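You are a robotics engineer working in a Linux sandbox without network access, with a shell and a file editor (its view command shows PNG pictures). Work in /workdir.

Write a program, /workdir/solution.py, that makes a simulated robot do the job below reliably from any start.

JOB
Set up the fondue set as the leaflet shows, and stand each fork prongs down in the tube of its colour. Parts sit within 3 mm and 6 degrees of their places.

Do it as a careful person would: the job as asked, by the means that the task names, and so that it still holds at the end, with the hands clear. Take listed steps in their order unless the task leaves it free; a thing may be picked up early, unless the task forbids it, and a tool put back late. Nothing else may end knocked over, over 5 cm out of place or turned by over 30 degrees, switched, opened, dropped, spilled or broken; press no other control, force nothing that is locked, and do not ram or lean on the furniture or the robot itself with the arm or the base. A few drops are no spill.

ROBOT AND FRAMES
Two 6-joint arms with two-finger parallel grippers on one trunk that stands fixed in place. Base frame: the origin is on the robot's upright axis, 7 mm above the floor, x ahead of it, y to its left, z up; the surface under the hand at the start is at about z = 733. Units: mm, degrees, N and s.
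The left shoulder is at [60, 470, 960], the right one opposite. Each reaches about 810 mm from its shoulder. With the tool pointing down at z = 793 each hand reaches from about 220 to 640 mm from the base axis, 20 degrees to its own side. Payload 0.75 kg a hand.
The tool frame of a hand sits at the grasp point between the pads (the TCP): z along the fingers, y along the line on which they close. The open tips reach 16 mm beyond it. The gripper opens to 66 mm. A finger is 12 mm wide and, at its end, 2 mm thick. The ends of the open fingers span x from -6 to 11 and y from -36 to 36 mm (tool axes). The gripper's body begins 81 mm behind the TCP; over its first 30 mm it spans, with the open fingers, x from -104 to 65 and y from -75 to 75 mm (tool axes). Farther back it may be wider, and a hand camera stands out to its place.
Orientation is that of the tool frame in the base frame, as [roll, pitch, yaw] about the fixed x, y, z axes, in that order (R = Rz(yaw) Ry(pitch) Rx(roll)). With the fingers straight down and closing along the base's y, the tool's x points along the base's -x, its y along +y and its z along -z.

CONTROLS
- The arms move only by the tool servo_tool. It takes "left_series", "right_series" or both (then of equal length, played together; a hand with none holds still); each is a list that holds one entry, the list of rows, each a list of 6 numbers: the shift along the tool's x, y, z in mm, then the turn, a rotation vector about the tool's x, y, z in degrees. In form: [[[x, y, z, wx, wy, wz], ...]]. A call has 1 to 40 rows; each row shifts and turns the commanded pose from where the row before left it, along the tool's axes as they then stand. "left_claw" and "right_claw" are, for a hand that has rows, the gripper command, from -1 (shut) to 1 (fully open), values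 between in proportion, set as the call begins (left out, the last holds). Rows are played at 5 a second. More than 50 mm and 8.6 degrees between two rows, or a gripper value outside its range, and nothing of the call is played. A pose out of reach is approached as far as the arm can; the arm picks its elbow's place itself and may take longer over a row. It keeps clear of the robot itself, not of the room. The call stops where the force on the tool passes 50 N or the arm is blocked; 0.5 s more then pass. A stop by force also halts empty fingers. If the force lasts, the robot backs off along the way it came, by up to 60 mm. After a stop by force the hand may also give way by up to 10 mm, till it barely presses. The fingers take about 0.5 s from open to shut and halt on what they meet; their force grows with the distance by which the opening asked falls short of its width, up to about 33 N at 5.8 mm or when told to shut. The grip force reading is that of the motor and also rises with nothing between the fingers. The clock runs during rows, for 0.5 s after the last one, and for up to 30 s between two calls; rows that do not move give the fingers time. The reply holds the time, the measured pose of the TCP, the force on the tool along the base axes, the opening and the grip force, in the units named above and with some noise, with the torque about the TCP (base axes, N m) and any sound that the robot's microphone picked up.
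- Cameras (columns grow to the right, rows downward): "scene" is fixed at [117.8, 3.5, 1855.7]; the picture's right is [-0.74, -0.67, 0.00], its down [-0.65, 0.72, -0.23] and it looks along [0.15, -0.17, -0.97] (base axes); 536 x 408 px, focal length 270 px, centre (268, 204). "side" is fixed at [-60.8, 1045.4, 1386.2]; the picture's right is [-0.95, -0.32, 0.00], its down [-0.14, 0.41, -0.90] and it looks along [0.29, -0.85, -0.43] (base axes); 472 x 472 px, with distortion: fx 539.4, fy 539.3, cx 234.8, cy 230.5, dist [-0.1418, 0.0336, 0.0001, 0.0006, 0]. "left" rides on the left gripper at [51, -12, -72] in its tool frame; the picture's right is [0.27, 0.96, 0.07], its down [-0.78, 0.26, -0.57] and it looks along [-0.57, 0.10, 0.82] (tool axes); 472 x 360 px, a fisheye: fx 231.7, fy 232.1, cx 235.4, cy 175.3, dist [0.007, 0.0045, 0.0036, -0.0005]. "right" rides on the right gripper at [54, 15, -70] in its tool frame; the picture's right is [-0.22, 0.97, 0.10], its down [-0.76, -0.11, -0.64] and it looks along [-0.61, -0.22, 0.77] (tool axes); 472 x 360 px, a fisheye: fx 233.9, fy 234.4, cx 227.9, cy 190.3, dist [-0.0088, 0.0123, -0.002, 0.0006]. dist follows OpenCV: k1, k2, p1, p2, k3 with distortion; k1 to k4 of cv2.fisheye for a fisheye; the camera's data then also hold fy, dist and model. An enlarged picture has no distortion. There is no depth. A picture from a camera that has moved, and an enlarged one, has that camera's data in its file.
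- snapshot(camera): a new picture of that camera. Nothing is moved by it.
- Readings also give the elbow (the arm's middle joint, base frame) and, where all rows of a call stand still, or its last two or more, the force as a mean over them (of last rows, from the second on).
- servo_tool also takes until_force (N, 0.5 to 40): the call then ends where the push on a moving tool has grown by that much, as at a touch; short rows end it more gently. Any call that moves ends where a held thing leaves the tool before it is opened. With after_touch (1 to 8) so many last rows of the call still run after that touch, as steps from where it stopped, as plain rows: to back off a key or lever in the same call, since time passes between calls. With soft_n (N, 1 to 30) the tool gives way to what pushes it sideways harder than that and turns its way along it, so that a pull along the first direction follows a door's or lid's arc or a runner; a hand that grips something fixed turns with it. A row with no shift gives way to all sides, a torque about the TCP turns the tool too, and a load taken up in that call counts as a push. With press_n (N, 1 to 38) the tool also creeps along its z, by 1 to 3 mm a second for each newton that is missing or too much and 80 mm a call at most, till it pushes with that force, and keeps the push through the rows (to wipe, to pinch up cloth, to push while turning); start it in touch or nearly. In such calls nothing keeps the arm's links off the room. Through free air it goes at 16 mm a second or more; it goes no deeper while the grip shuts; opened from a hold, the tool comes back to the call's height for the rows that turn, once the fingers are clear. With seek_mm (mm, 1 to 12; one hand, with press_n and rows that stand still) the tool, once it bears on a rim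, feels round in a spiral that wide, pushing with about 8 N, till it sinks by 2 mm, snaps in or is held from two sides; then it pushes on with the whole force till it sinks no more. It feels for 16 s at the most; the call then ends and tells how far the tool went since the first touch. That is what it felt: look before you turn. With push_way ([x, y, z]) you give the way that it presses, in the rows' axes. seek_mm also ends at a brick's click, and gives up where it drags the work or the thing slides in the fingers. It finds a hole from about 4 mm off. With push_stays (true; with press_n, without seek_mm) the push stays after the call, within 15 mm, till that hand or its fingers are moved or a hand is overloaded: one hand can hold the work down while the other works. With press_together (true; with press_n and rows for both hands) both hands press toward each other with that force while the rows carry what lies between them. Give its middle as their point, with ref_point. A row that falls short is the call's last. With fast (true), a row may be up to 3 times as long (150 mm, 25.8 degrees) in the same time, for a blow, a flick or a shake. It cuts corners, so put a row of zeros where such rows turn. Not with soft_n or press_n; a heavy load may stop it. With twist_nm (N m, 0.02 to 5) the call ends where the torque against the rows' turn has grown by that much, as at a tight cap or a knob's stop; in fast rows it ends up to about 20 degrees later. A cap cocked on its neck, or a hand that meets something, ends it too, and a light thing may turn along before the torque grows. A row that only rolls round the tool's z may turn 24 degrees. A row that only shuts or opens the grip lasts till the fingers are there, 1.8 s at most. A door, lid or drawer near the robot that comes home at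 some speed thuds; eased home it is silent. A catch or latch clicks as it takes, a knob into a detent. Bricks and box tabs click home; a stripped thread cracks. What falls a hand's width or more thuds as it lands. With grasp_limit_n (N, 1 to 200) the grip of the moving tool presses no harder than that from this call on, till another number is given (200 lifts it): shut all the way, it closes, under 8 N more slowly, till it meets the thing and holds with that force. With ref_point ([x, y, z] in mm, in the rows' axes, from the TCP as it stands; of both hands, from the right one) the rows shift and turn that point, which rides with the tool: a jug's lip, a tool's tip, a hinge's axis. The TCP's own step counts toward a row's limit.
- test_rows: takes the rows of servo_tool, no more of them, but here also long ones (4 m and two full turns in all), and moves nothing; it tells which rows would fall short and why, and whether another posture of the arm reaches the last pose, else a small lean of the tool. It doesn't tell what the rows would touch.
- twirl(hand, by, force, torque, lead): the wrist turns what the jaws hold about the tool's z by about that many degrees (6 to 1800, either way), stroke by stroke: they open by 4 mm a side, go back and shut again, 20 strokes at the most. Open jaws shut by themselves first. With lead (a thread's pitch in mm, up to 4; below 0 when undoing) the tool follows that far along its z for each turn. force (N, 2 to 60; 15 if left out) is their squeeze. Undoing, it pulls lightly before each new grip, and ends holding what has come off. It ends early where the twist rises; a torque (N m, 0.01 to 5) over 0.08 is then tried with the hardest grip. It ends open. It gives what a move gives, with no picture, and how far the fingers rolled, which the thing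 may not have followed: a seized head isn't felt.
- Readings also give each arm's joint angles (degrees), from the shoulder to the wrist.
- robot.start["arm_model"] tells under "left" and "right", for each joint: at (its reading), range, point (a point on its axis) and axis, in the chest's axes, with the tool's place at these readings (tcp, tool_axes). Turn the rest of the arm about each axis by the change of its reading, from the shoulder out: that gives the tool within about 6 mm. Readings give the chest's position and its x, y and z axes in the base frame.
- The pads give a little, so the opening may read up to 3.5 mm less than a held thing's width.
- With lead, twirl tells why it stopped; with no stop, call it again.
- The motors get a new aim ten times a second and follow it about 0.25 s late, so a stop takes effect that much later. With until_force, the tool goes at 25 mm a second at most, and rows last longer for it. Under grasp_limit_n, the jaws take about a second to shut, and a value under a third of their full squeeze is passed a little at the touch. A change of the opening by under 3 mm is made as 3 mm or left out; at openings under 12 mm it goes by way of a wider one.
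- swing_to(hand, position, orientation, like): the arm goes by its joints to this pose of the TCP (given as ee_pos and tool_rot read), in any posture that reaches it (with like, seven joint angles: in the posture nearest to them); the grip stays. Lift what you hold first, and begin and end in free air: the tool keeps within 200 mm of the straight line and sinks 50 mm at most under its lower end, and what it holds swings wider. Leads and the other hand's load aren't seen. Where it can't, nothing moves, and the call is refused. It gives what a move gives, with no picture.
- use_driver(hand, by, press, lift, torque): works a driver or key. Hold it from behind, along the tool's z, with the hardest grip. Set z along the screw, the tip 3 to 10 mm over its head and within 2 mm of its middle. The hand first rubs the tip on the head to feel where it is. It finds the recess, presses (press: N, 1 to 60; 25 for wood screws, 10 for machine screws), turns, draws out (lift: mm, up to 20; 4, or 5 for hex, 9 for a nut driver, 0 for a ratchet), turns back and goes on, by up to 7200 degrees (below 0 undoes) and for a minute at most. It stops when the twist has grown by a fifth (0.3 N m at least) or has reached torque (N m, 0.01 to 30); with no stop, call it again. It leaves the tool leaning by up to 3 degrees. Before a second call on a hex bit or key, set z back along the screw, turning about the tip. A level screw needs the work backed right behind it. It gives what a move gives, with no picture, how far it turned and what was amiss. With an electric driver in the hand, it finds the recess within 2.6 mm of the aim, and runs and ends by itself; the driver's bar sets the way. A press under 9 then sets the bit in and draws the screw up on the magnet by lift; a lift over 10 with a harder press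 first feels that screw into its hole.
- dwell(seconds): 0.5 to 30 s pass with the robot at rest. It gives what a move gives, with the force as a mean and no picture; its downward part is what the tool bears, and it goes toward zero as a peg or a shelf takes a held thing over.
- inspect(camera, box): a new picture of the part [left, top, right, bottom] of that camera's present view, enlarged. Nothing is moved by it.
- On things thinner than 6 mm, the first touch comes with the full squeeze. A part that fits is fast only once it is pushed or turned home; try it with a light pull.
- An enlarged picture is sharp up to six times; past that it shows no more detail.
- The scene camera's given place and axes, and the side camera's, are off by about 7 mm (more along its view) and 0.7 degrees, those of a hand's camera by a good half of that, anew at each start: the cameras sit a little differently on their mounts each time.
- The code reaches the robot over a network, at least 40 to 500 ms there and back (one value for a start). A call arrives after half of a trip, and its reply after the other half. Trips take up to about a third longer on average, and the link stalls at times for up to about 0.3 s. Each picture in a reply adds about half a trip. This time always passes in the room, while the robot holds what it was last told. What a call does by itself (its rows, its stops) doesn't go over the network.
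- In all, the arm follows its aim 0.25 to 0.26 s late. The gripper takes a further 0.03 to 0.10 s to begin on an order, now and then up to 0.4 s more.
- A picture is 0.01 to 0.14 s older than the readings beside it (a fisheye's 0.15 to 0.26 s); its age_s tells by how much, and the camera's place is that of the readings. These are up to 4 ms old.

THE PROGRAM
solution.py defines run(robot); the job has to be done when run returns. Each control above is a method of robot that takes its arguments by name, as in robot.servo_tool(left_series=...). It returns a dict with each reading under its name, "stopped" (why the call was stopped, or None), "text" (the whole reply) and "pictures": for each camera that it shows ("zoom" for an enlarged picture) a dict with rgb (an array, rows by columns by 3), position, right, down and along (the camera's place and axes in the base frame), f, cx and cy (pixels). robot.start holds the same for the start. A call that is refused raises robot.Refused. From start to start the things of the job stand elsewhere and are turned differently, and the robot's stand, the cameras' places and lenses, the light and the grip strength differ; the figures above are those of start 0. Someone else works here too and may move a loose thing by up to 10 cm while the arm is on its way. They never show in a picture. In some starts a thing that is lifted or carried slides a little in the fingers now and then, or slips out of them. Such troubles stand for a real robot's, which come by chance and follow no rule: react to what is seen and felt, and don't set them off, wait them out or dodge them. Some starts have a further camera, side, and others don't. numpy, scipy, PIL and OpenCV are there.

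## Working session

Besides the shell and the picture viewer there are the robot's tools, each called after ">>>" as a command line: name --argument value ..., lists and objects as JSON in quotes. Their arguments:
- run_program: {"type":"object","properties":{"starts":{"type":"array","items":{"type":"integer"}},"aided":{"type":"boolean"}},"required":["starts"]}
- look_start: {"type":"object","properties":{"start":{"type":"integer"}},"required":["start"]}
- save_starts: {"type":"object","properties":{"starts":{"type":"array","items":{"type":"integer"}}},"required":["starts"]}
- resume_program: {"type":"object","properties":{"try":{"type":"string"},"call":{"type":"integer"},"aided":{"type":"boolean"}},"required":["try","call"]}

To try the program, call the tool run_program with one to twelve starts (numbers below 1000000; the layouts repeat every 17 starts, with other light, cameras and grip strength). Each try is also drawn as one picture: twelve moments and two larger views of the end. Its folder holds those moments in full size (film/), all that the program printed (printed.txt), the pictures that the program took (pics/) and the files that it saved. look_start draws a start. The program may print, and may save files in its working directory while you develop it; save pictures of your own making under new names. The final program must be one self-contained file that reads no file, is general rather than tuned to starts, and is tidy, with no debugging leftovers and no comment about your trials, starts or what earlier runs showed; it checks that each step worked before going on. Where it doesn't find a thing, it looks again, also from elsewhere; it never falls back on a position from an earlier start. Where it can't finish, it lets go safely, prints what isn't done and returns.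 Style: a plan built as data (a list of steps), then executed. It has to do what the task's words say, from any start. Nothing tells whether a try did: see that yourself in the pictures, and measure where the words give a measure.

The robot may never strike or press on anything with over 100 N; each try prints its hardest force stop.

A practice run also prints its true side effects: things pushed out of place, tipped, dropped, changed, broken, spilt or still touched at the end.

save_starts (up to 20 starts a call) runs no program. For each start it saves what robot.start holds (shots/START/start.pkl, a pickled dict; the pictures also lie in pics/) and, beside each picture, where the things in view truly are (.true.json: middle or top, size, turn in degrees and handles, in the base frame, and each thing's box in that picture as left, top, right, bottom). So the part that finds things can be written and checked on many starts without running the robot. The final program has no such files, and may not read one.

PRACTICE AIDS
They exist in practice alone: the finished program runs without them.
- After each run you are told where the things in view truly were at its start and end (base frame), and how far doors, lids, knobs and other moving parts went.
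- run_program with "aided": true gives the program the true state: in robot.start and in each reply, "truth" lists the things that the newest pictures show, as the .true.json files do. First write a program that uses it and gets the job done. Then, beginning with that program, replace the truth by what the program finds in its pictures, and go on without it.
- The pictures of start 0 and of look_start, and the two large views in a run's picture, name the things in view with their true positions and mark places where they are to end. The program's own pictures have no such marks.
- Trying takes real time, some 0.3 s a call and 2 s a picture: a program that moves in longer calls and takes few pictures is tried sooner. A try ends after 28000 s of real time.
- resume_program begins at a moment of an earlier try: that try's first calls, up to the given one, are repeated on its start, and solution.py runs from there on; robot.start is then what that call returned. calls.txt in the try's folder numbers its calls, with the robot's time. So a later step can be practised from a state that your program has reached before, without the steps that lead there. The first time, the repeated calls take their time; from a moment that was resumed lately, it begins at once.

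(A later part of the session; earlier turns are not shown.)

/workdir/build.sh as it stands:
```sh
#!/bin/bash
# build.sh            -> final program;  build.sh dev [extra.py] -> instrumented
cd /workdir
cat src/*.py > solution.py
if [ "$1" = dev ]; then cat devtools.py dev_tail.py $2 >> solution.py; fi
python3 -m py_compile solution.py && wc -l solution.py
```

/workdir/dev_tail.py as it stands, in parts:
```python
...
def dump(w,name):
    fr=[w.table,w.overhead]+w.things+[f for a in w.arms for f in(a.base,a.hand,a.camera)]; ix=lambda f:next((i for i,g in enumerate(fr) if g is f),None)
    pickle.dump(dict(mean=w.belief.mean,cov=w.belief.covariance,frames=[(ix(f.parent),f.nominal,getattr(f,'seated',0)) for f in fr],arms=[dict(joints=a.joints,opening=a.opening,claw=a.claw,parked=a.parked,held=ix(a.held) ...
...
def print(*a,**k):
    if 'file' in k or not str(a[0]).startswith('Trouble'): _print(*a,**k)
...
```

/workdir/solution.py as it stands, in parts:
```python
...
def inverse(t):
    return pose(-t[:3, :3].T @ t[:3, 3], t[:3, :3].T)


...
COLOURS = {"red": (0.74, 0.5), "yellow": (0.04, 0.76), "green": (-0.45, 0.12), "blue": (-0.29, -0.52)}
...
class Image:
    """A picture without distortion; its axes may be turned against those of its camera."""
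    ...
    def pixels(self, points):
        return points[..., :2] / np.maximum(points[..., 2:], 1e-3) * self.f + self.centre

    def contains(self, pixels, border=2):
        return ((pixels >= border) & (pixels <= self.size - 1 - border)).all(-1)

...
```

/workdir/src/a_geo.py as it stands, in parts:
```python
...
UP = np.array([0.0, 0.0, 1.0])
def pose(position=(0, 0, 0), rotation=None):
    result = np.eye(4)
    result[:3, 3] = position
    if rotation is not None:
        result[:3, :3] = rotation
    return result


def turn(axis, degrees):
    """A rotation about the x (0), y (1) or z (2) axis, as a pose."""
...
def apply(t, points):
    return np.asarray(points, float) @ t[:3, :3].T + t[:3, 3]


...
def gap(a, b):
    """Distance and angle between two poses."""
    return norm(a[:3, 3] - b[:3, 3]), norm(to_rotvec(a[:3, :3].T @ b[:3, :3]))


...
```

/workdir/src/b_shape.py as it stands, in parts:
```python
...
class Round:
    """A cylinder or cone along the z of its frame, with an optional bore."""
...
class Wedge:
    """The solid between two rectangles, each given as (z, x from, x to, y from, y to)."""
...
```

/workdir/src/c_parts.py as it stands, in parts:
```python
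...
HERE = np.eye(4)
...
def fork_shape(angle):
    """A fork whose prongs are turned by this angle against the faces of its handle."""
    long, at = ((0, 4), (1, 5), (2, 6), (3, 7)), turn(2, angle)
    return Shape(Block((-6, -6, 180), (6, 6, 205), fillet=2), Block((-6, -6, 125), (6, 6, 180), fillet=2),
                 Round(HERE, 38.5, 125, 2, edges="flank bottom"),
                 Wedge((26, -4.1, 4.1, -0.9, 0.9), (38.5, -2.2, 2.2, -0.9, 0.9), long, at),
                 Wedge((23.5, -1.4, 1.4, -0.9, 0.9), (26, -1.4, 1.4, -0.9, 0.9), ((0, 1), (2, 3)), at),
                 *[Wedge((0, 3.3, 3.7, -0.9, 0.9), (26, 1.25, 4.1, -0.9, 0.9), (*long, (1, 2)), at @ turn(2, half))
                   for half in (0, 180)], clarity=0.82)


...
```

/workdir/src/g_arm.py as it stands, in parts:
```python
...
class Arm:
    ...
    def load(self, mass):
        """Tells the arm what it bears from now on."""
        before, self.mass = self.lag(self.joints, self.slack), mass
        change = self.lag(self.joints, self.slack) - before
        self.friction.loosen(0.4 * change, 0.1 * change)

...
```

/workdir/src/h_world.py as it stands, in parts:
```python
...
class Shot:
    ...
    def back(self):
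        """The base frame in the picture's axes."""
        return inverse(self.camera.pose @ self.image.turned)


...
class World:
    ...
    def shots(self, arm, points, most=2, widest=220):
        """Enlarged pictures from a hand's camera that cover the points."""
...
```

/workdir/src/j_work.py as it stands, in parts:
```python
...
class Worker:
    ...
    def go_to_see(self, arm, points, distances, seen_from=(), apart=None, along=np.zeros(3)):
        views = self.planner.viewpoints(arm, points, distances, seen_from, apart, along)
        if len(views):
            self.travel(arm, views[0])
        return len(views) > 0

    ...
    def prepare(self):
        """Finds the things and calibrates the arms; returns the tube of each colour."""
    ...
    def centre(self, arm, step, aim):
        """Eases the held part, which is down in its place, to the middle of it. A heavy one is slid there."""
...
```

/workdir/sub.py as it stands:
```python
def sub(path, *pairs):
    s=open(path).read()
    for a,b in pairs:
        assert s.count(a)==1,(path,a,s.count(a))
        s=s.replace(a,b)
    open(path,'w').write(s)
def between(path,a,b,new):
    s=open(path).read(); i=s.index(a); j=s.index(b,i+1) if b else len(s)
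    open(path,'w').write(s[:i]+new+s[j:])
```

View /tmp/a.jpg

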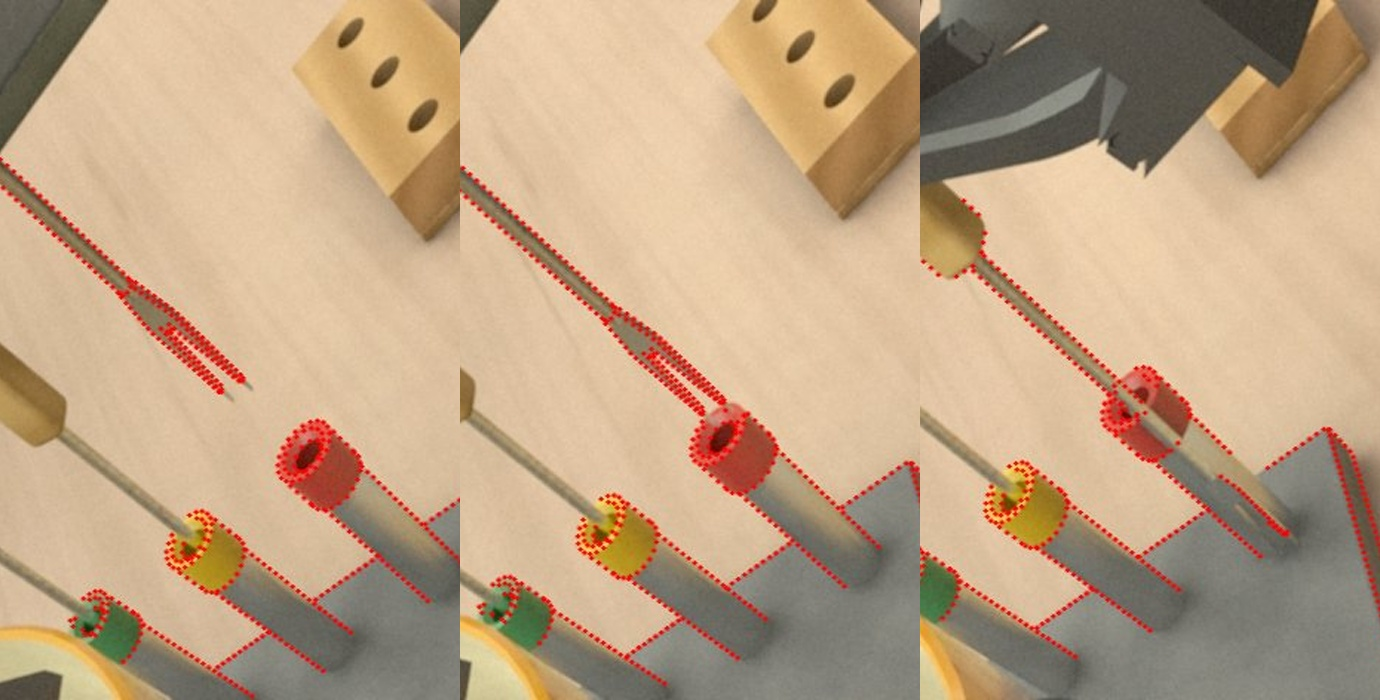

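```bash
cd /workdir && ls runs/042_start55/pics | grep -E '^(94[0-9]|95[0-9])_.*png' | tr '\n' ' '; cat runs/042_start55/pics/943_zoom.json | tr -d ' \n'; echo; python3 -c "
import cv2,numpy as np
a=cv2.imread('runs/042_start55/pics/943_zoom.png'); b=cv2.imread('runs/042_start55/o250.jpg')
f=lambda i:cv2.resize(i[165:290,140:265],None,fx=5.5,fy=5.5,interpolation=cv2.INTER_CUBIC)
cv2.imwrite('/tmp/a.jpg',np.hstack([f(a),f(b)]))
"; cat devtools.py | head -60; cat src/b_shape.py
```

```text
940_zoom.png 941_zoom.png 942_zoom.png 943_zoom.png 944_zoom.png 945_zoom.png 946_zoom.png 947_zoom.png 950_zoom.png 954_zoom.png {"position":[-59.5,-56.9,2145.7],"right":[-0.2539,-0.9672,0.0],"down":[-0.9068,0.238,-0.348],"along":[0.3366,-0.0884,-0.9375],"f":1508.9,"cx":310.9,"cy":152.4,"age_s":0.112}
NAMES={'slate slab':SLAB,'burner cup':CUP,'fuel paste tin':TIN,'burner cover':COVER,'iron ring':RING,'small caquelon':POT,'long fork':FORK,'leg block':BLOCK,'leaflet':LEAFLET,'wooden rest':REST,'stove leg':LEG}
CENTRE={'slab':(0,0,43.5),'burner cup':(0,-27,11),'burner cover':(0,-27,7.5),'fuel tin':(0,0,14),'iron ring':(0,0,2.5),'caquelon':(-39.3,0,33.5),'fork':(0,0,102.5),'leg block':(0,0,12.5),'wooden rest':(0,0,6),'stove leg':(0,0,44.5),'leaflet':(0,70,131)}
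def versus(thing,truth):
    c=apply(thing.pose,CENTRE[thing.kind.name]); T=[t for t in truth if NAMES.get(t['name']) is thing.kind]
    if not T: return None
    t=min(T,key=lambda t:norm(c-t['centre'])); return np.r_[c-t['centre'],wrap(yaw_of(thing.pose)-t['yaw'],thing.kind.period or 1e-9) if tilt_of(thing.pose)<45 else 0]
def draw(out,world,shot,thing,colour=(0,0,255),k=1):
    at=shot.back@thing.pose
    for u in shot.image.pixels(apply(at,Sighting(shot.image,thing.shape,world.screens(shot,thing)).edges(at,6)[0])): cv2.circle(out,tuple(np.round((u+.5)*k*8-4).astype(int).tolist()),8,colour,-1,cv2.LINE_AA,3)


# ---------------------------------------------------------------------------
# Shapes: solids, and the edges by which a camera sees them
# ---------------------------------------------------------------------------

def spread(length, spacing, least=2):
    count = int(np.clip(length / spacing, least, 160))
    return (np.arange(count) + 0.5) / count


class Round:
    """A cylinder or cone along the z of its frame, with an optional bore."""

    def __init__(self, at, z0, z1, r0, r1=None, bore=0.0, edges="top bottom flank bore"):
        self.at, self.back = at, inverse(at)
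        self.z0, self.z1, self.r0, self.r1 = z0, z1, r0, r0 if r1 is None else r1
        self.bore, self.edges = bore, edges.split()
        self.middle = apply(at, [0, 0, (z0 + z1) / 2])
        self.radius = math.hypot((z1 - z0) / 2, max(self.r0, self.r1))
        self.corners = apply(at, [[x, y, z] for z, r in ((z0, r0), (z1, self.r1)) for x in (-r, r) for y in (-r, r)])

    def outline(self, eye, spacing):
        eye = apply(self.back, eye)
        circles = {"top": (self.z1, self.r1), "bottom": (self.z0, self.r0), "bore": (self.z1, self.bore)}
        found = []
        for name, (z, r) in circles.items():
            if name in self.edges and r > 0:
                a = 2 * np.pi * spread(2 * np.pi * r, spacing, 8)
                found.append((np.c_[r * np.cos(a), r * np.sin(a), np.full_like(a, z)],
                              np.c_[-np.sin(a), np.cos(a), 0 * a]))
        away = math.hypot(eye[0], eye[1])
        level = self.r0 + (self.r1 - self.r0) * (eye[2] - self.z0) / (self.z1 - self.z0)
        if "flank" in self.edges and abs(level) < 0.95 * away:
            for sign in (-1, 1):
                a = math.atan2(eye[1], eye[0]) + sign * math.acos(level / away)
                low = np.array([self.r0 * math.cos(a), self.r0 * math.sin(a), self.z0])
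                high = np.array([self.r1 * math.cos(a), self.r1 * math.sin(a), self.z1])
                share = spread(self.z1 - self.z0, spacing)[:, None]
                found.append((low + share * (high - low), np.tile(unit(high - low), (len(share), 1))))
        return [(apply(self.at, p), t @ self.at[:3, :3].T) for p, t in found]

    def hides(self, points, eye, margin):
        start = apply(self.back, points)
        ray = apply(self.back, eye) - start
        rise = np.where(np.abs(ray[:, 2]) < 1e-6, 1e-6, ray[:, 2])
        low, high = (self.z0 - margin - start[:, 2]) / rise, (self.z1 + margin - start[:, 2]) / rise
        enter, leave = np.maximum(np.minimum(low, high), 0), np.minimum(np.maximum(low, high), 1)
        nearest = -(start[:, :2] * ray[:, :2]).sum(1) / np.maximum((ray[:, :2] ** 2).sum(1), 1e-9)
        probes = start + np.stack([enter, leave, np.clip(nearest, enter, leave)])[..., None] * ray
        r = np.hypot(probes[..., 0], probes[..., 1])
        wall = self.r0 + (self.r1 - self.r0) * (probes[..., 2] - self.z0) / (self.z1 - self.z0)
        hit = (enter < leave) & (r < wall + margin).any(0)
        return hit & (r[:2].max(0) > self.bore - margin) if self.bore else hit

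    def distance(self, points):
        p = apply(self.back, points)
        r = np.hypot(p[..., 0], p[..., 1])
        share = np.clip((p[..., 2] - self.z0) / (self.z1 - self.z0), 0, 1)
        across = r - (self.r0 + (self.r1 - self.r0) * share)
        if self.bore:
            across = np.maximum(across, self.bore - r)
        along = np.maximum(self.z0 - p[..., 2], p[..., 2] - self.z1)
        return np.hypot(np.maximum(across, 0), np.maximum(along, 0)) + np.minimum(np.maximum(across, along), 0)


class Block:
    """A box between two corners; with a fillet, only its silhouette counts as an edge."""

    def __init__(self, low, high, at=np.eye(4), fillet=0.0, edges=True):
        self.at = at @ pose(np.add(low, high) / 2)
        self.back, self.half = inverse(self.at), np.subtract(high, low) / 2
        self.fillet, self.edges = fillet, edges
        self.middle, self.radius = self.at[:3, 3], norm(self.half)
        self.corners = apply(at, list(itertools.product(*zip(low, high))))

    def outline(self, eye, spacing):
        eye, core, found = apply(self.back, eye), self.half - self.fillet, []
        for k, si, sj in itertools.product(range(3) if self.edges else (), (-1, 1), (-1, 1)):
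            i, j = (k + 1) % 3, (k + 2) % 3
            faces = int(si * eye[i] > self.half[i]) + int(sj * eye[j] > self.half[j])
            if faces == 0 or (faces == 2 and self.fillet):
                continue
            corner, tangent = np.zeros(3), np.eye(3)[k]
            corner[i], corner[j] = si * core[i], sj * core[j]
            outward = unit(np.cross(tangent, eye - corner))
            corner += self.fillet * outward * np.sign(si * outward[i] + sj * outward[j])
            along = (2 * spread(2 * core[k], spacing) - 1)[:, None] * core[k]
            found.append((apply(self.at, corner + along * tangent), np.tile(self.at[:3, k], (len(along), 1))))
        return found

    def hides(self, points, eye, margin):
        start = apply(self.back, points)
        ray = apply(self.back, eye) - start
        ray = np.where(np.abs(ray) < 1e-6, 1e-6, ray)
        half = self.half + (margin if margin > 0 else margin - 0.35 * self.fillet)
        low, high = (-half - start) / ray, (half - start) / ray
        enter, leave = np.minimum(low, high).max(1), np.maximum(low, high).min(1)
        return (np.maximum(enter, 0) < np.minimum(leave, 1)) & bool(half.min() > 0)

    def distance(self, points):
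        d = np.abs(apply(self.back, points)) - self.half
        return np.linalg.norm(np.maximum(d, 0), axis=-1) + np.minimum(d.max(-1), 0)


class Wedge:
    """The solid between two rectangles, each given as (z, x from, x to, y from, y to)."""

    def __init__(self, first, second, edges=(), at=np.eye(4)):
        self.corners = apply(at, [[x, y, z] for z, x0, x1, y0, y1 in (first, second)
                                  for x, y in ((x0, y0), (x1, y0), (x1, y1), (x0, y1))])
        self.edges = edges
        self.middle = self.corners.mean(0)
        self.radius = np.linalg.norm(self.corners - self.middle, axis=1).max()
        a, b, c = self.corners[[[0, 1, 2, 3, 0, 4], [1, 2, 3, 0, 1, 5], [4, 5, 6, 7, 2, 6]]]
        normals = unit(np.cross(b - a, c - a))
        self.normals = normals * np.sign(((a - self.middle) * normals).sum(1, keepdims=True))
        self.levels = (self.normals * a).sum(1)

    def outline(self, eye, spacing):
        found = []
        for a, b in (self.corners[list(edge)] for edge in self.edges):
            share = spread(norm(b - a), spacing)[:, None]
            found.append((a + share * (b - a), np.tile(unit(b - a), (len(share), 1))))
        return found

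    def hides(self, points, eye, margin):
        room = self.levels + margin - points @ self.normals.T
        speed = (eye - points) @ self.normals.T
        reach = room / np.where(np.abs(speed) < 1e-6, 1e-6, speed)
        enter, leave = np.where(speed <= -1e-6, reach, 0).max(1), np.where(speed > -1e-6, reach, 1).min(1)
        return np.maximum(enter, 0) < np.minimum(leave, 1)

    def distance(self, points):
        return (points @ self.normals.T - self.levels).max(-1)

    def surface(self, spacing):
        found = []
        for face in ((0, 1, 5, 4), (1, 2, 6, 5), (2, 3, 7, 6), (3, 0, 4, 7), (0, 1, 2, 3), (4, 5, 6, 7)):
            a, b, c, d = self.corners[list(face)]
            for share in np.linspace(0, 1, round(norm(d - a) / spacing) + 2):
                first, last = a + share * (d - a), b + share * (c - b)
                found.append(np.linspace(first, last, round(norm(last - first) / spacing) + 2))
        return thin_out(np.vstack(found), 0.5 * spacing)


def thin_out(points, cell):
    return points[np.unique(np.round(points / cell), axis=0, return_index=True)[1]]


class Shape:
    """Solids that move together; the clarity tells how plainly their edges show."""

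    def __init__(self, *solids, clarity=1.0):
        self.solids, self.clarity = solids, clarity
        self.middle = np.average([s.middle for s in solids], 0, [s.radius ** 2 for s in solids])
        self.corners = np.vstack([s.corners for s in solids])
        self.radius = max(norm(s.middle - self.middle) + s.radius for s in solids)

    def outline(self, eye, spacing):
        """Points on the edges, their tangents, and the number of the edge of each point."""
        found = [edge for solid in self.solids for edge in solid.outline(eye, spacing)]
        numbers = np.concatenate([np.full(len(p), k) for k, (p, _) in enumerate(found)])
        return np.vstack([p for p, _ in found]), np.vstack([t for _, t in found]), numbers

    def hides(self, points, eye, margin=-0.25):
        """Which points the shape, grown by the margin, hides from the eye."""
        hidden = np.zeros(len(points), bool)
        rays = unit(points - eye)
        for solid in self.solids:
            to_solid = solid.middle - eye
            near = to_solid @ to_solid - (rays @ to_solid) ** 2 < (solid.radius + 2 * abs(margin)) ** 2
            near &= ~hidden
            if near.any():
                hidden[near] = solid.hides(points[near], eye, margin)
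        return hidden

    def distance(self, points):
        return np.min([solid.distance(points) for solid in self.solids], 0)

    def surface(self, spacing):
        """Points on all edges and flanks."""
        eyes = self.middle + 5000 * np.array([[1, 0.1, 0.3], [-0.1, 1, -0.3], [-1, -0.1, -0.3], [0.1, -1, 0.3]])
        return thin_out(np.vstack([self.outline(eye, spacing)[0] for eye in eyes]), 0.5 * spacing)
```

View /tmp/a.jpg

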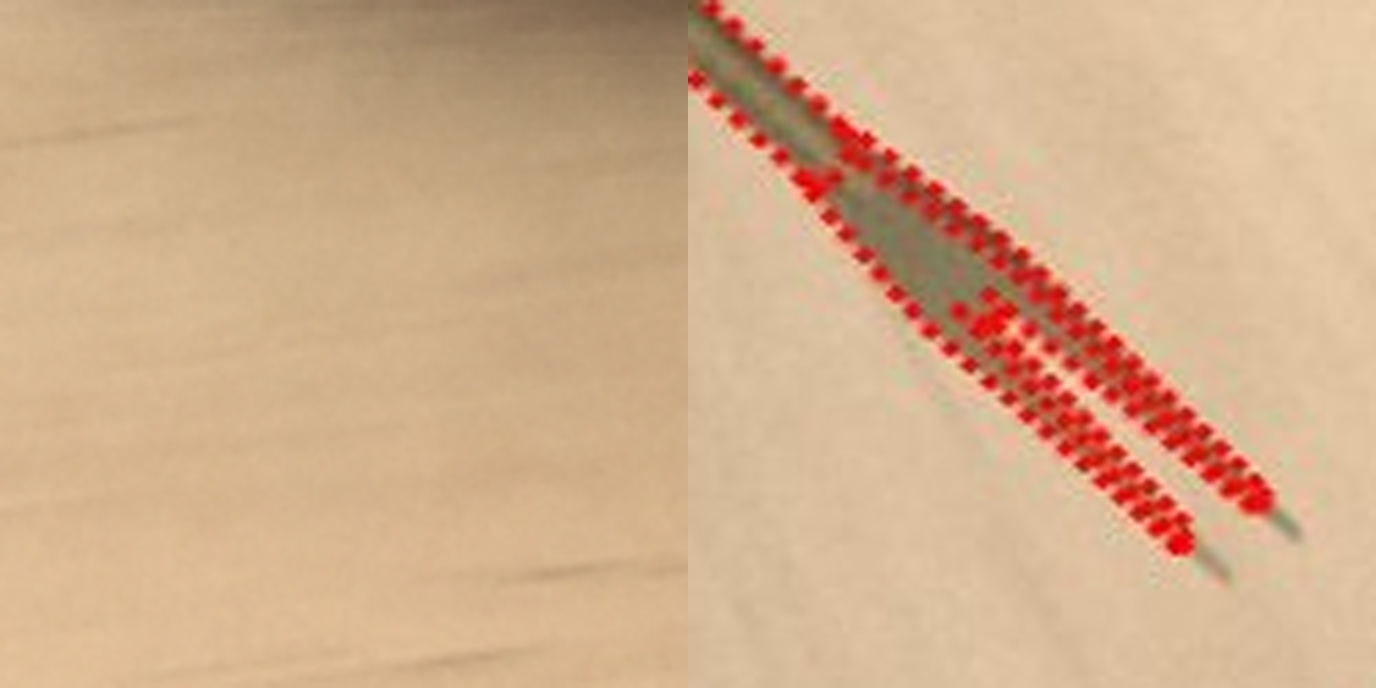

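```bash
cd /workdir && cat > rawpic.py <<'E'
import cv2,glob,numpy as np,json,functools
@functools.lru_cache(None)
def thumbs(d):
    out={}
    for f in glob.glob(d+'/pics/*_zoom.png'):
        i=cv2.imread(f)
        out[f]=cv2.resize((255*(i/255.)**.7).astype('f4'),(16,16),interpolation=cv2.INTER_AREA)
    return out
def raw(d,n):
    o=cv2.resize(cv2.imread(d+'/o%03d.jpg'%n).astype('f4'),(16,16),interpolation=cv2.INTER_AREA); T=thumbs(d)
    f=min(T,key=lambda f:np.abs(T[f]-o).mean()); p=json.load(open(f[:-4]+'.json')); p['rgb']=cv2.imread(f)[...,::-1].copy(); p['file']=f
    return p
E
python3 -c "
from rawpic import *
d='runs/042_start55'
P=[raw(d,n) for n in (250,253,256)]
print([p['file'] for p in P])
a=P[0]['rgb'][...,::-1]; b=cv2.imread(d+'/o250.jpg')
f=lambda i:cv2.resize(i[165:290,140:265],None,fx=5.5,fy=5.5,interpolation=cv2.INTER_CUBIC)
cv2.imwrite('/tmp/a.jpg',np.hstack([f(a),f(b)]))
"
```

```text
['runs/042_start55/pics/996_zoom.png', 'runs/042_start55/pics/1002_zoom.png', 'runs/042_start55/pics/1012_zoom.png']
```

View /tmp/a.jpg

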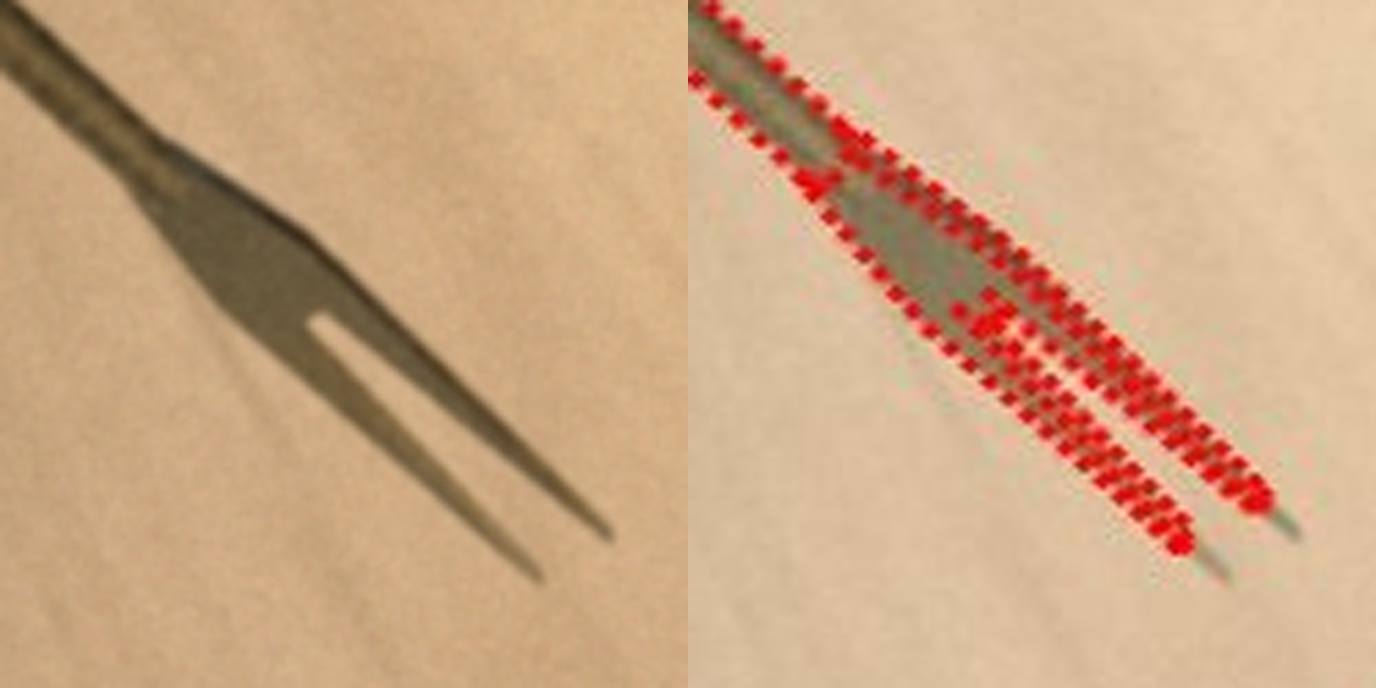

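```bash
cd /workdir && cat > x_fork.py <<'E'

def experiment(robot):
    k=Worker(robot); k.prepare(); w=k.world; out=[]
    for fork in w.forks:
        for arm in sorted(w.arms,key=lambda a:gap(a.shoulder,fork.pose)[0])[:1]:
            pts=apply(fork.pose,fork.kind.points)
            if not k.go_to_see(arm,pts[::5],(140,180),apart=fork,along=-UP): continue
            for z in (20,75,125,185):
                p=apply(fork.pose,[[0,0,z-28],[0,0,z+28]])
                for s in w.shots(arm,p,1):
                    out.append(dict(colour=fork.colour,z=z,pic=dict(rgb=s.image.rgb,f=s.image.f,cx=s.image.centre[0]+.5,cy=s.image.centre[1]+.5),at=s.back@fork.pose,table=s.back@w.table.pose))
    pickle.dump(out,open('forks.pkl','wb'))
E
./build.sh dev x_fork.py
```

```text
2596 solution.py
```

>>> run_program --starts '[55]' --aided true

```text
start 55: the program ran to its end; ended at 121 s after 87 calls; force stops 0; side effects: none; picture: runs/043_start55/film.png
truly, at the start (base frame, mm): slate slab middle [515.0, -206.0, 775.0], turned -113.0 degrees; burner cup middle [333.0, -193.0, 742.0], turned 149.0 degrees; fuel paste tin middle [317.0, -329.0, 745.0], turned 64.0 degrees; burner cover middle [349.0, -19.0, 739.0], turned -15.0 degrees; stove leg middle [300.0, -448.0, 781.0], turned -49.0 degrees; stove leg middle [292.0, -489.0, 781.0], turned -78.0 degrees; stove leg middle [285.0, -531.0, 781.0], turned -134.0 degrees; iron ring middle [561.0, 109.0, 746.0], turned 67.0 degrees; small caquelon middle [488.0, -586.0, 765.0], turned 29.0 degrees; long fork middle [483.0, 188.0, 737.0], turned -111.0 degrees; long fork middle [442.0, 163.0, 737.0], turned -110.0 degrees; long fork middle [382.0, 157.0, 737.0], turned -104.0 degrees;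 long fork middle [331.0, 144.0, 737.0], turned -100.0 degrees; wooden rest middle [562.0, 105.0, 737.0], turned -124.0 degrees; leg block middle [292.0, -489.0, 744.0], turned -100.0 degrees
truly, at the end (base frame, mm): slate slab middle [515.0, -206.0, 775.0], turned -113.0 degrees; burner cup middle [333.0, -193.0, 742.0], turned 149.0 degrees; fuel paste tin middle [317.0, -329.0, 745.0], turned 64.0 degrees; burner cover middle [349.0, -19.0, 739.0], turned -15.0 degrees; stove leg middle [300.0, -448.0, 781.0], turned -49.0 degrees; stove leg middle [292.0, -489.0, 781.0], turned -78.0 degrees; stove leg middle [285.0, -531.0, 781.0], turned -134.0 degrees; iron ring middle [561.0, 109.0, 746.0], turned 67.0 degrees; small caquelon middle [488.0, -586.0, 765.0], turned 29.0 degrees; long fork middle [483.0, 188.0, 737.0], turned -111.0 degrees; long fork middle [442.0, 163.0, 737.0], turned -110.0 degrees; long fork middle [382.0, 157.0, 737.0], turned -104.0 degrees; long fork middle [331.0, 144.0, 737.0], turned -100.0 degrees; wooden rest middle [562.0, 105.0, 737.0], turned -124.0 degrees; leg block middle [292.0, -489.0, 744.0], turned -100.0 degrees
```

```bash
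cd /workdir && tail -3 runs/043_start55/log.txt | cut -c1-200; head -5 t_ring.py; cat > t_fk.py <<'E'
import pickle,sys
from solution import *
import solution
S=pickle.load(open('runs/043_start55/forks.pkl','rb'))
rows=[]
K=6.5
for c in COLOURS:
    T=[s for s in S if s['colour']==c]
    if not T: continue
    at=T[0]['at']; eye=inverse(at)[:3,3]; print(c,len(T),eye)
    zz,yy=np.meshgrid(np.arange(-10,215,1/K),np.arange(-14,14,1/K))
    P=np.stack([0*zz,yy,zz],-1); out=np.zeros(zz.shape+(3,),'u1')
    for s in T:
        im=Image(s['pic']); px=im.pixels(apply(s['at'],P)).astype('f4')
        o=cv2.remap(im.rgb,px,None,cv2.INTER_CUBIC); m=im.contains(px)&(np.abs(zz-s['z'])<32); out[m]=o[m]
    out=np.ascontiguousarray(out[...,::-1])
    for z in range(0,210,5):
        x=int(round((z+10)*K)); cv2.line(out,(x,0),(x,25 if z%10 else 40),(0,0,255),1)
        if z%20==0: cv2.putText(out,str(z),(x+2,175),0,.5,(0,0,255))
    rows.append(out)
cv2.imwrite('/tmp/a.png',np.vstack(rows))
E
cp solution.py /tmp/sol_dev.py; ./build.sh; python3 t_fk.py
```

```text
  116 #76    travel left err [-2.   1.1 -0.2] q [-33  23  96 -14  62  90] open 66.0
  120 #82    travel left err [ 0.2  1.  -0.3] q [-29  24  92  -5  53  89] open 66.0
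  121 #87 END real 92
import glob,re,sys
L=(-56, -47, -38, -27, -14, 0, 14, 27, 38, 47, 56)
for f in sorted(glob.glob('runs/%s_start*/log.txt'%sys.argv[1])):
    out=[];cur=None
    for l in open(f):
2470 solution.py
red 4 [198.98631821 -27.6644755  211.68018098]
yellow 4 [205.25257044  49.47749795 193.49199904]
green 4 [199.78235067  20.62424737 212.88811412]
blue 4 [208.44754226 -33.13247473 191.48185358]
```

View /tmp/a.png

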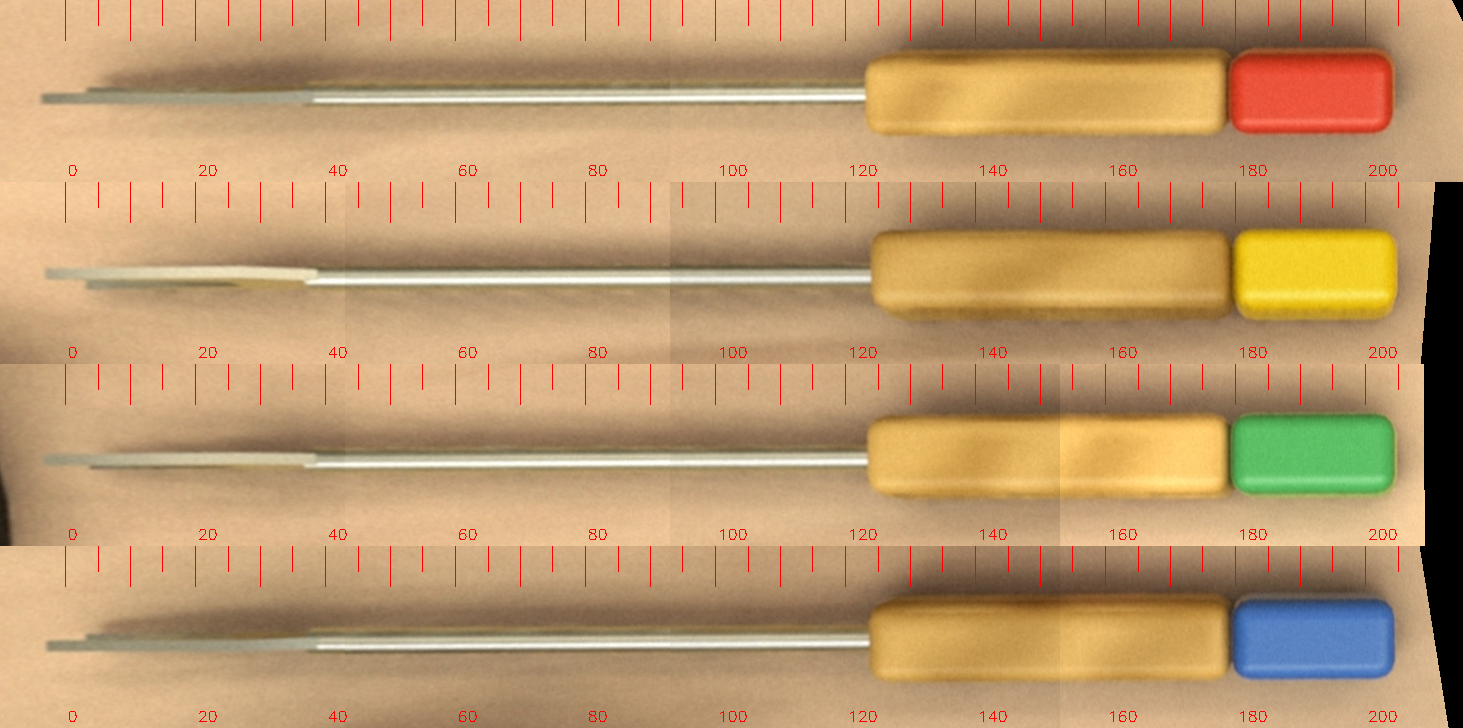

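```bash
cd /workdir && cat > x_fork.py <<'E'

def experiment(robot):
    k=Worker(robot); k.prepare(); w=k.world; out=[]
    for fork in w.forks:
        for n,along in enumerate((-UP,fork.pose[:3,1])):
            arm=min(w.arms,key=lambda a:gap(a.shoulder,fork.pose)[0])
            pts=apply(fork.pose,fork.kind.points[fork.kind.points[:,2]<60])
            if not k.go_to_see(arm,pts,(110,150),apart=fork,along=along): continue
            for z in (20,75,125,185):
                p=apply(fork.pose,[[0,0,z-28],[0,0,z+28]])
                for s in w.shots(arm,p,1):
                    out.append(dict(colour=fork.colour,n=n,z=z,pic=dict(rgb=s.image.rgb,f=s.image.f,cx=s.image.centre[0]+.5,cy=s.image.centre[1]+.5),at=s.back@fork.pose,table=s.back@w.table.pose))
    pickle.dump(out,open('forks.pkl','wb'))
E
./build.sh dev x_fork.py
```

```text
2597 solution.py
```

>>> run_program --starts '[55]' --aided true

```text
start 55: the program ran to its end; ended at 141 s after 104 calls; force stops 0; side effects: none; picture: runs/044_start55/film.png
truly, at the start (base frame, mm): slate slab middle [515.0, -206.0, 775.0], turned -113.0 degrees; burner cup middle [333.0, -193.0, 742.0], turned 149.0 degrees; fuel paste tin middle [317.0, -329.0, 745.0], turned 64.0 degrees; burner cover middle [349.0, -19.0, 739.0], turned -15.0 degrees; stove leg middle [300.0, -448.0, 781.0], turned -49.0 degrees; stove leg middle [292.0, -489.0, 781.0], turned -78.0 degrees; stove leg middle [285.0, -531.0, 781.0], turned -134.0 degrees; iron ring middle [561.0, 109.0, 746.0], turned 67.0 degrees; small caquelon middle [488.0, -586.0, 765.0], turned 29.0 degrees; long fork middle [483.0, 188.0, 737.0], turned -111.0 degrees; long fork middle [442.0, 163.0, 737.0], turned -110.0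 degrees; long fork middle [382.0, 157.0, 737.0], turned -104.0 degrees; long fork middle [331.0, 144.0, 737.0], turned -100.0 degrees; wooden rest middle [562.0, 105.0, 737.0], turned -124.0 degrees; leg block middle [292.0, -489.0, 744.0], turned -100.0 degrees
truly, at the end (base frame, mm): slate slab middle [515.0, -206.0, 775.0], turned -113.0 degrees; burner cup middle [333.0, -193.0, 742.0], turned 149.0 degrees; fuel paste tin middle [317.0, -329.0, 745.0], turned 64.0 degrees; burner cover middle [349.0, -19.0, 739.0], turned -15.0 degrees; stove leg middle [300.0, -448.0, 781.0], turned -49.0 degrees; stove leg middle [292.0, -489.0, 781.0], turned -78.0 degrees; stove leg middle [285.0, -531.0, 781.0], turned -134.0 degrees; iron ring middle [561.0, 109.0, 746.0], turned 67.0 degrees; small caquelon middle [488.0, -586.0, 765.0], turned 29.0 degrees; long fork middle [483.0, 188.0, 737.0], turned -111.0 degrees; long fork middle [442.0, 163.0, 737.0], turned -110.0 degrees; long fork middle [382.0, 157.0, 737.0], turned -104.0 degrees; long fork middle [331.0, 144.0, 737.0], turned -100.0 degrees; wooden rest middle [562.0, 105.0, 737.0], turned -124.0 degrees; leg block middle [292.0, -489.0, 744.0], turned -100.0 degrees
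```

```bash
cd /workdir && cat > t_fk.py <<'E'
import pickle,sys
from solution import *
S=pickle.load(open('runs/044_start55/forks.pkl','rb'))
rows=[]
K=20
for s in S:
    if s['n']!=1 or s['z']!=20: continue
    at=s['at']; eye=inverse(at)[:3,3]; print(s['colour'],eye)
    zz,xx=np.meshgrid(np.arange(-5,60,1/K),np.arange(8,-8,-1/K))
    P=np.stack([xx,0*zz,zz],-1)
    im=Image(s['pic']); px=im.pixels(apply(s['at'],P)).astype('f4')
    out=np.ascontiguousarray(cv2.remap(im.rgb,px,None,cv2.INTER_CUBIC)[...,::-1])
    for z in range(0,60,1):
        x=int(round((z+5)*K)); cv2.line(out,(x,0),(x,10 if z%5 else 25),(0,0,255),1)
        if z%5==0: cv2.putText(out,str(z),(x+2,40),0,.5,(0,0,255))
    rows.append(out)
cv2.imwrite('/tmp/a.png',np.vstack(rows[:3]))
E
./build.sh; python3 t_fk.py
```

```text
2470 solution.py
red [ 161.4541024  -115.05509713   58.47970229]
yellow [139.07922356  69.15222043 154.56174844]
green [ 192.80921887 -115.35958771  108.51913703]
blue [ 130.21536727 -146.32797887   -8.05190859]
```

View /tmp/a.png

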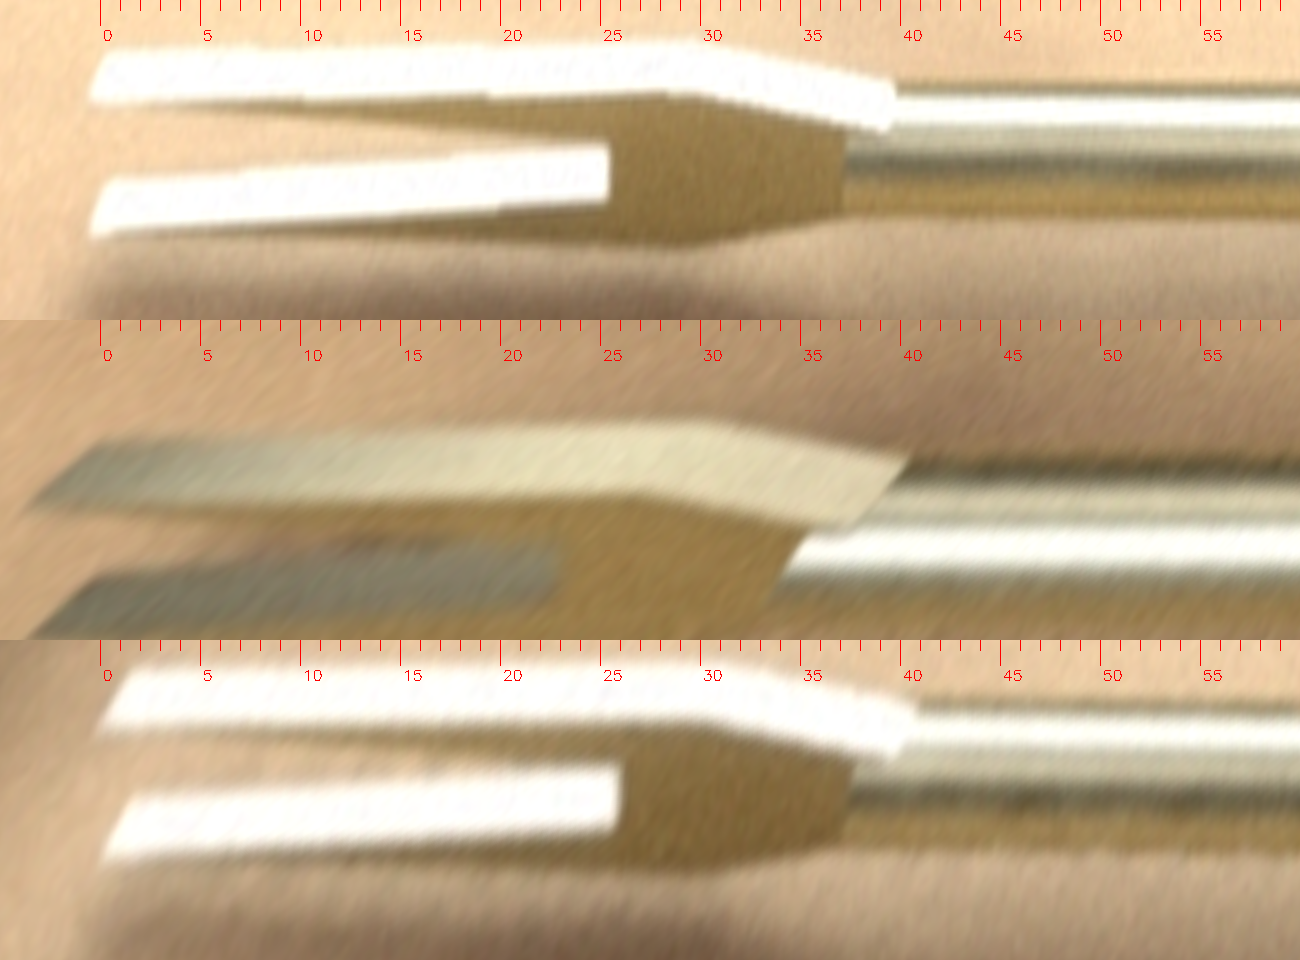

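```bash
cd /workdir && cp -r src src_bak12 && python3 - <<'E'
from sub import sub
sub('src/c_parts.py',('''                 Round(HERE, 38.5, 125, 2, edges="flank bottom"),
                 Wedge((26, -4.1, 4.1, -0.9, 0.9), (38.5, -2.2, 2.2, -0.9, 0.9), long, at),
                 Wedge((23.5, -1.4, 1.4, -0.9, 0.9), (26, -1.4, 1.4, -0.9, 0.9), ((0, 1), (2, 3)), at),
                 *[Wedge((0, 3.3, 3.7, -0.9, 0.9), (26, 1.25, 4.1, -0.9, 0.9), (*long, (1, 2)), at @ turn(2, half))
''','''                 Round(HERE, 38, 125, 2, edges="flank bottom"),
                 Wedge((30, -4, 4, -0.9, 0.9), (40, -2, 2, -0.9, 0.9), long, at),
                 Wedge((26, -1.5, 1.5, -0.9, 0.9), (30, -1.5, 1.5, -0.9, 0.9), ((0, 1), (2, 3)), at),
                 *[Wedge((0, 3.2, 3.5, -0.9, 0.9), (30, 1.25, 4, -0.9, 0.9), (*long, (1, 2)), at @ turn(2, half))
'''))
E
grep -n -E "MOVE|DONE|TROUBLE" runs/042_start61/log.txt | sed -E 's/ +/ /g' | cut -c1-150 | head -30; sed -n 1,40p src/f_top.py | grep -n -A12 "def chroma"; grep -n -A8 "def likeness\|def chroma" src/*.py
```

```text
40: 98 #62 MOVE burner cup right cost 6.4 grasp 64 final real 177
123: 169 #115 DONE burner cup error 0.39 [-0.1 -0.9 -0.7 -0. -0.3 2.3] true [-51.5 -26.9 27.5] yaw -13 tilt 0 belief-true [ 0.2 -0.3 -0.2]
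124: 182 #127 survey slab 0.61/3017 MOVED 1.4 0.3, leaf 0.61/1688, caqu 0.66/1325, ring 0.73/1120, rest 0.57/667, bloc 0.61/479, cove 0.78/798, cup* 0
125: 182 #127 MOVE fuel tin right cost 3.8 grasp 8 final real 266
209: 243 #170 DONE fuel tin error 0.41 [ 1.2 -0.8 -0.6 0. -2.6 -75.1] true [-46. -0.8 34.5] yaw 85 tilt 0 belief-true [ 0.9 -0.2 -0.1]
211: 259 #183 MOVE burner cover right cost 1.8 grasp 11 final real 344
311: 332 #232 DONE burner cover error 0.26 [ 0.2 -0.7 -1. -0.1 -0. 0.3] true [-37.5 -26.7 46.5] yaw 15 tilt 0 belief-true [ 0. 0. -1.]
313: 345 #244 MOVE stove leg right cost 9.2 grasp 11 final real 433
398: 424 #304 DONE stove leg error 0.03 [ -0.1 0. -0.7 0. -0.1 -59.9] true [-45.1 65.2 61.5] yaw 74 tilt 0 belief-true [ 0. 0.9 -0.7]
399: 437 #316 survey slab 0.60/2847 MOVED 1.0 0.2, leaf 0.61/1688, caqu 0.66/1325, ring 0.72/1120, rest 0.58/667, bloc 0.58/479, cove* 0.65/725, cup* 
400: 437 #316 MOVE stove leg right cost 2.2 grasp 2 final real 521
472: 498 #360 DONE stove leg error 0.66 [ -3. -3.5 -0.5 0.1 0. 134.7] true [-101. -34. 61.5] yaw -148 tilt 0 belief-true [ 1. -3.1 -0.5]
473: 510 #372 survey slab 0.59/2850 MOVED 2.5 1.0, leaf 0.61/1688, caqu 0.66/1325, ring 0.73/1120, rest 0.58/667, bloc 0.62/479, cove* 0.65/725, cup* 
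474: 510 #372 MOVE stove leg right cost 0.3 grasp 4 final real 589
543: 569 #414 DONE stove leg error 0.76 [ -4.6 2.6 -0.9 3.5 4.8 119.9] true [ 13. -33. 61.5] yaw 10 tilt 0 belief-true [-1.9 -1.2 -0.8]
544: 581 #426 survey slab 0.58/2731 MOVED 1.4 0.0, leaf 0.61/1688, caqu 0.66/1325, ring 0.73/1120, rest 0.57/667, bloc 0.66/479, cove* 0.64/721, cup* 
549: 592 #429 DONE stove leg error 0.13 [ -0.4 -0.8 -0.6 -0.2 0.2 120. ] true [ 13. -33. 61.5] yaw 10 tilt 0 belief-true [-0.4 -0.6 -0.6]
551: 597 #440 MOVE iron ring left cost 40.9 grasp 140 [371.5 -56.3 736.3] real 672
587: 652 #471 MOVE iron ring right cost 11.4 grasp 126 [ 407.6 -308.4 748.8] DRAG real 718
624: 714 #507 MOVE iron ring right cost 2.6 grasp 63 final real 757
741: 773 #557 DONE iron ring error 0.42 [ 1.2 -0. -0.9 0. -0. -120. ] true [-44. -1. 99.5] yaw 120 tilt 0 belief-true [-0.4 -0.1 -0.9]
743: 787 #569 MOVE caquelon right cost 43.9 grasp 8 [ 416.5 -281.3 761.4] real 849
791: 867 #613 MOVE caquelon right cost 3.2 grasp 184 final real 907
963: 970 #707 DONE caquelon error 0.95 [-2.2 -1.6 -0.2 0.2 0. 0.6] true [-86. -2. 135.5] yaw 1 tilt 0 belief-true [-0.5 -0.2 -0.1]
969: 994 #722 DONE caquelon error 0.71 [-1.4 -1.6 -0.2 0.1 -0. 0.4] true [-86. -2. 135.5] yaw 1 tilt 0 belief-true [ 0.3 0.1 -0.2]
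971: 1001 #733 MOVE blue fork left cost 4.8 grasp 17 [416.5 68.7 740.1] real 1094
1006: 1061 #765 MOVE blue fork right cost 0.4 grasp 2 final real 1135
1091: 1142 #824 DONE blue fork error 0.22 [ 1.7 -1.6 0.3 -4.6 -2. -104.1] true [115. 71. 119.5] yaw -103 tilt 4 belief-true [ 0.6 -0.4 0.1]
1093: 1158 #836 MOVE green fork left cost 6.6 grasp 5 [391.5 68.7 740.2] real 1226
1136: 1220 #876 MOVE green fork right cost 0.4 grasp 2 final real 1275
src/f_top.py:88:def chroma(tones):
src/f_top.py-89-    return np.stack([tones[..., 0] - tones[..., 1], (tones[..., 0] + tones[..., 1]) / 2 - tones[..., 2]], -1)
src/f_top.py-90-
src/f_top.py-91-
src/f_top.py:92:def likeness(tones, grey, colour):
src/f_top.py-93-    """From 0 to 1, how much more these tones resemble a colour than the other colours, wood or grey."""
src/f_top.py-94-    references = np.array([COLOURS[colour], *(v for k, v in COLOURS.items() if k != colour), (0.18, 0.4), (0, 0)])
src/f_top.py-95-    distances = ((chroma(tones - grey)[..., None, :] - references) ** 2).sum(-1)
src/f_top.py-96-    shares = np.exp((distances.min(-1, keepdims=True) - distances) / 0.06)
src/f_top.py-97-    return shares[..., 0] / shares.sum(-1)
```

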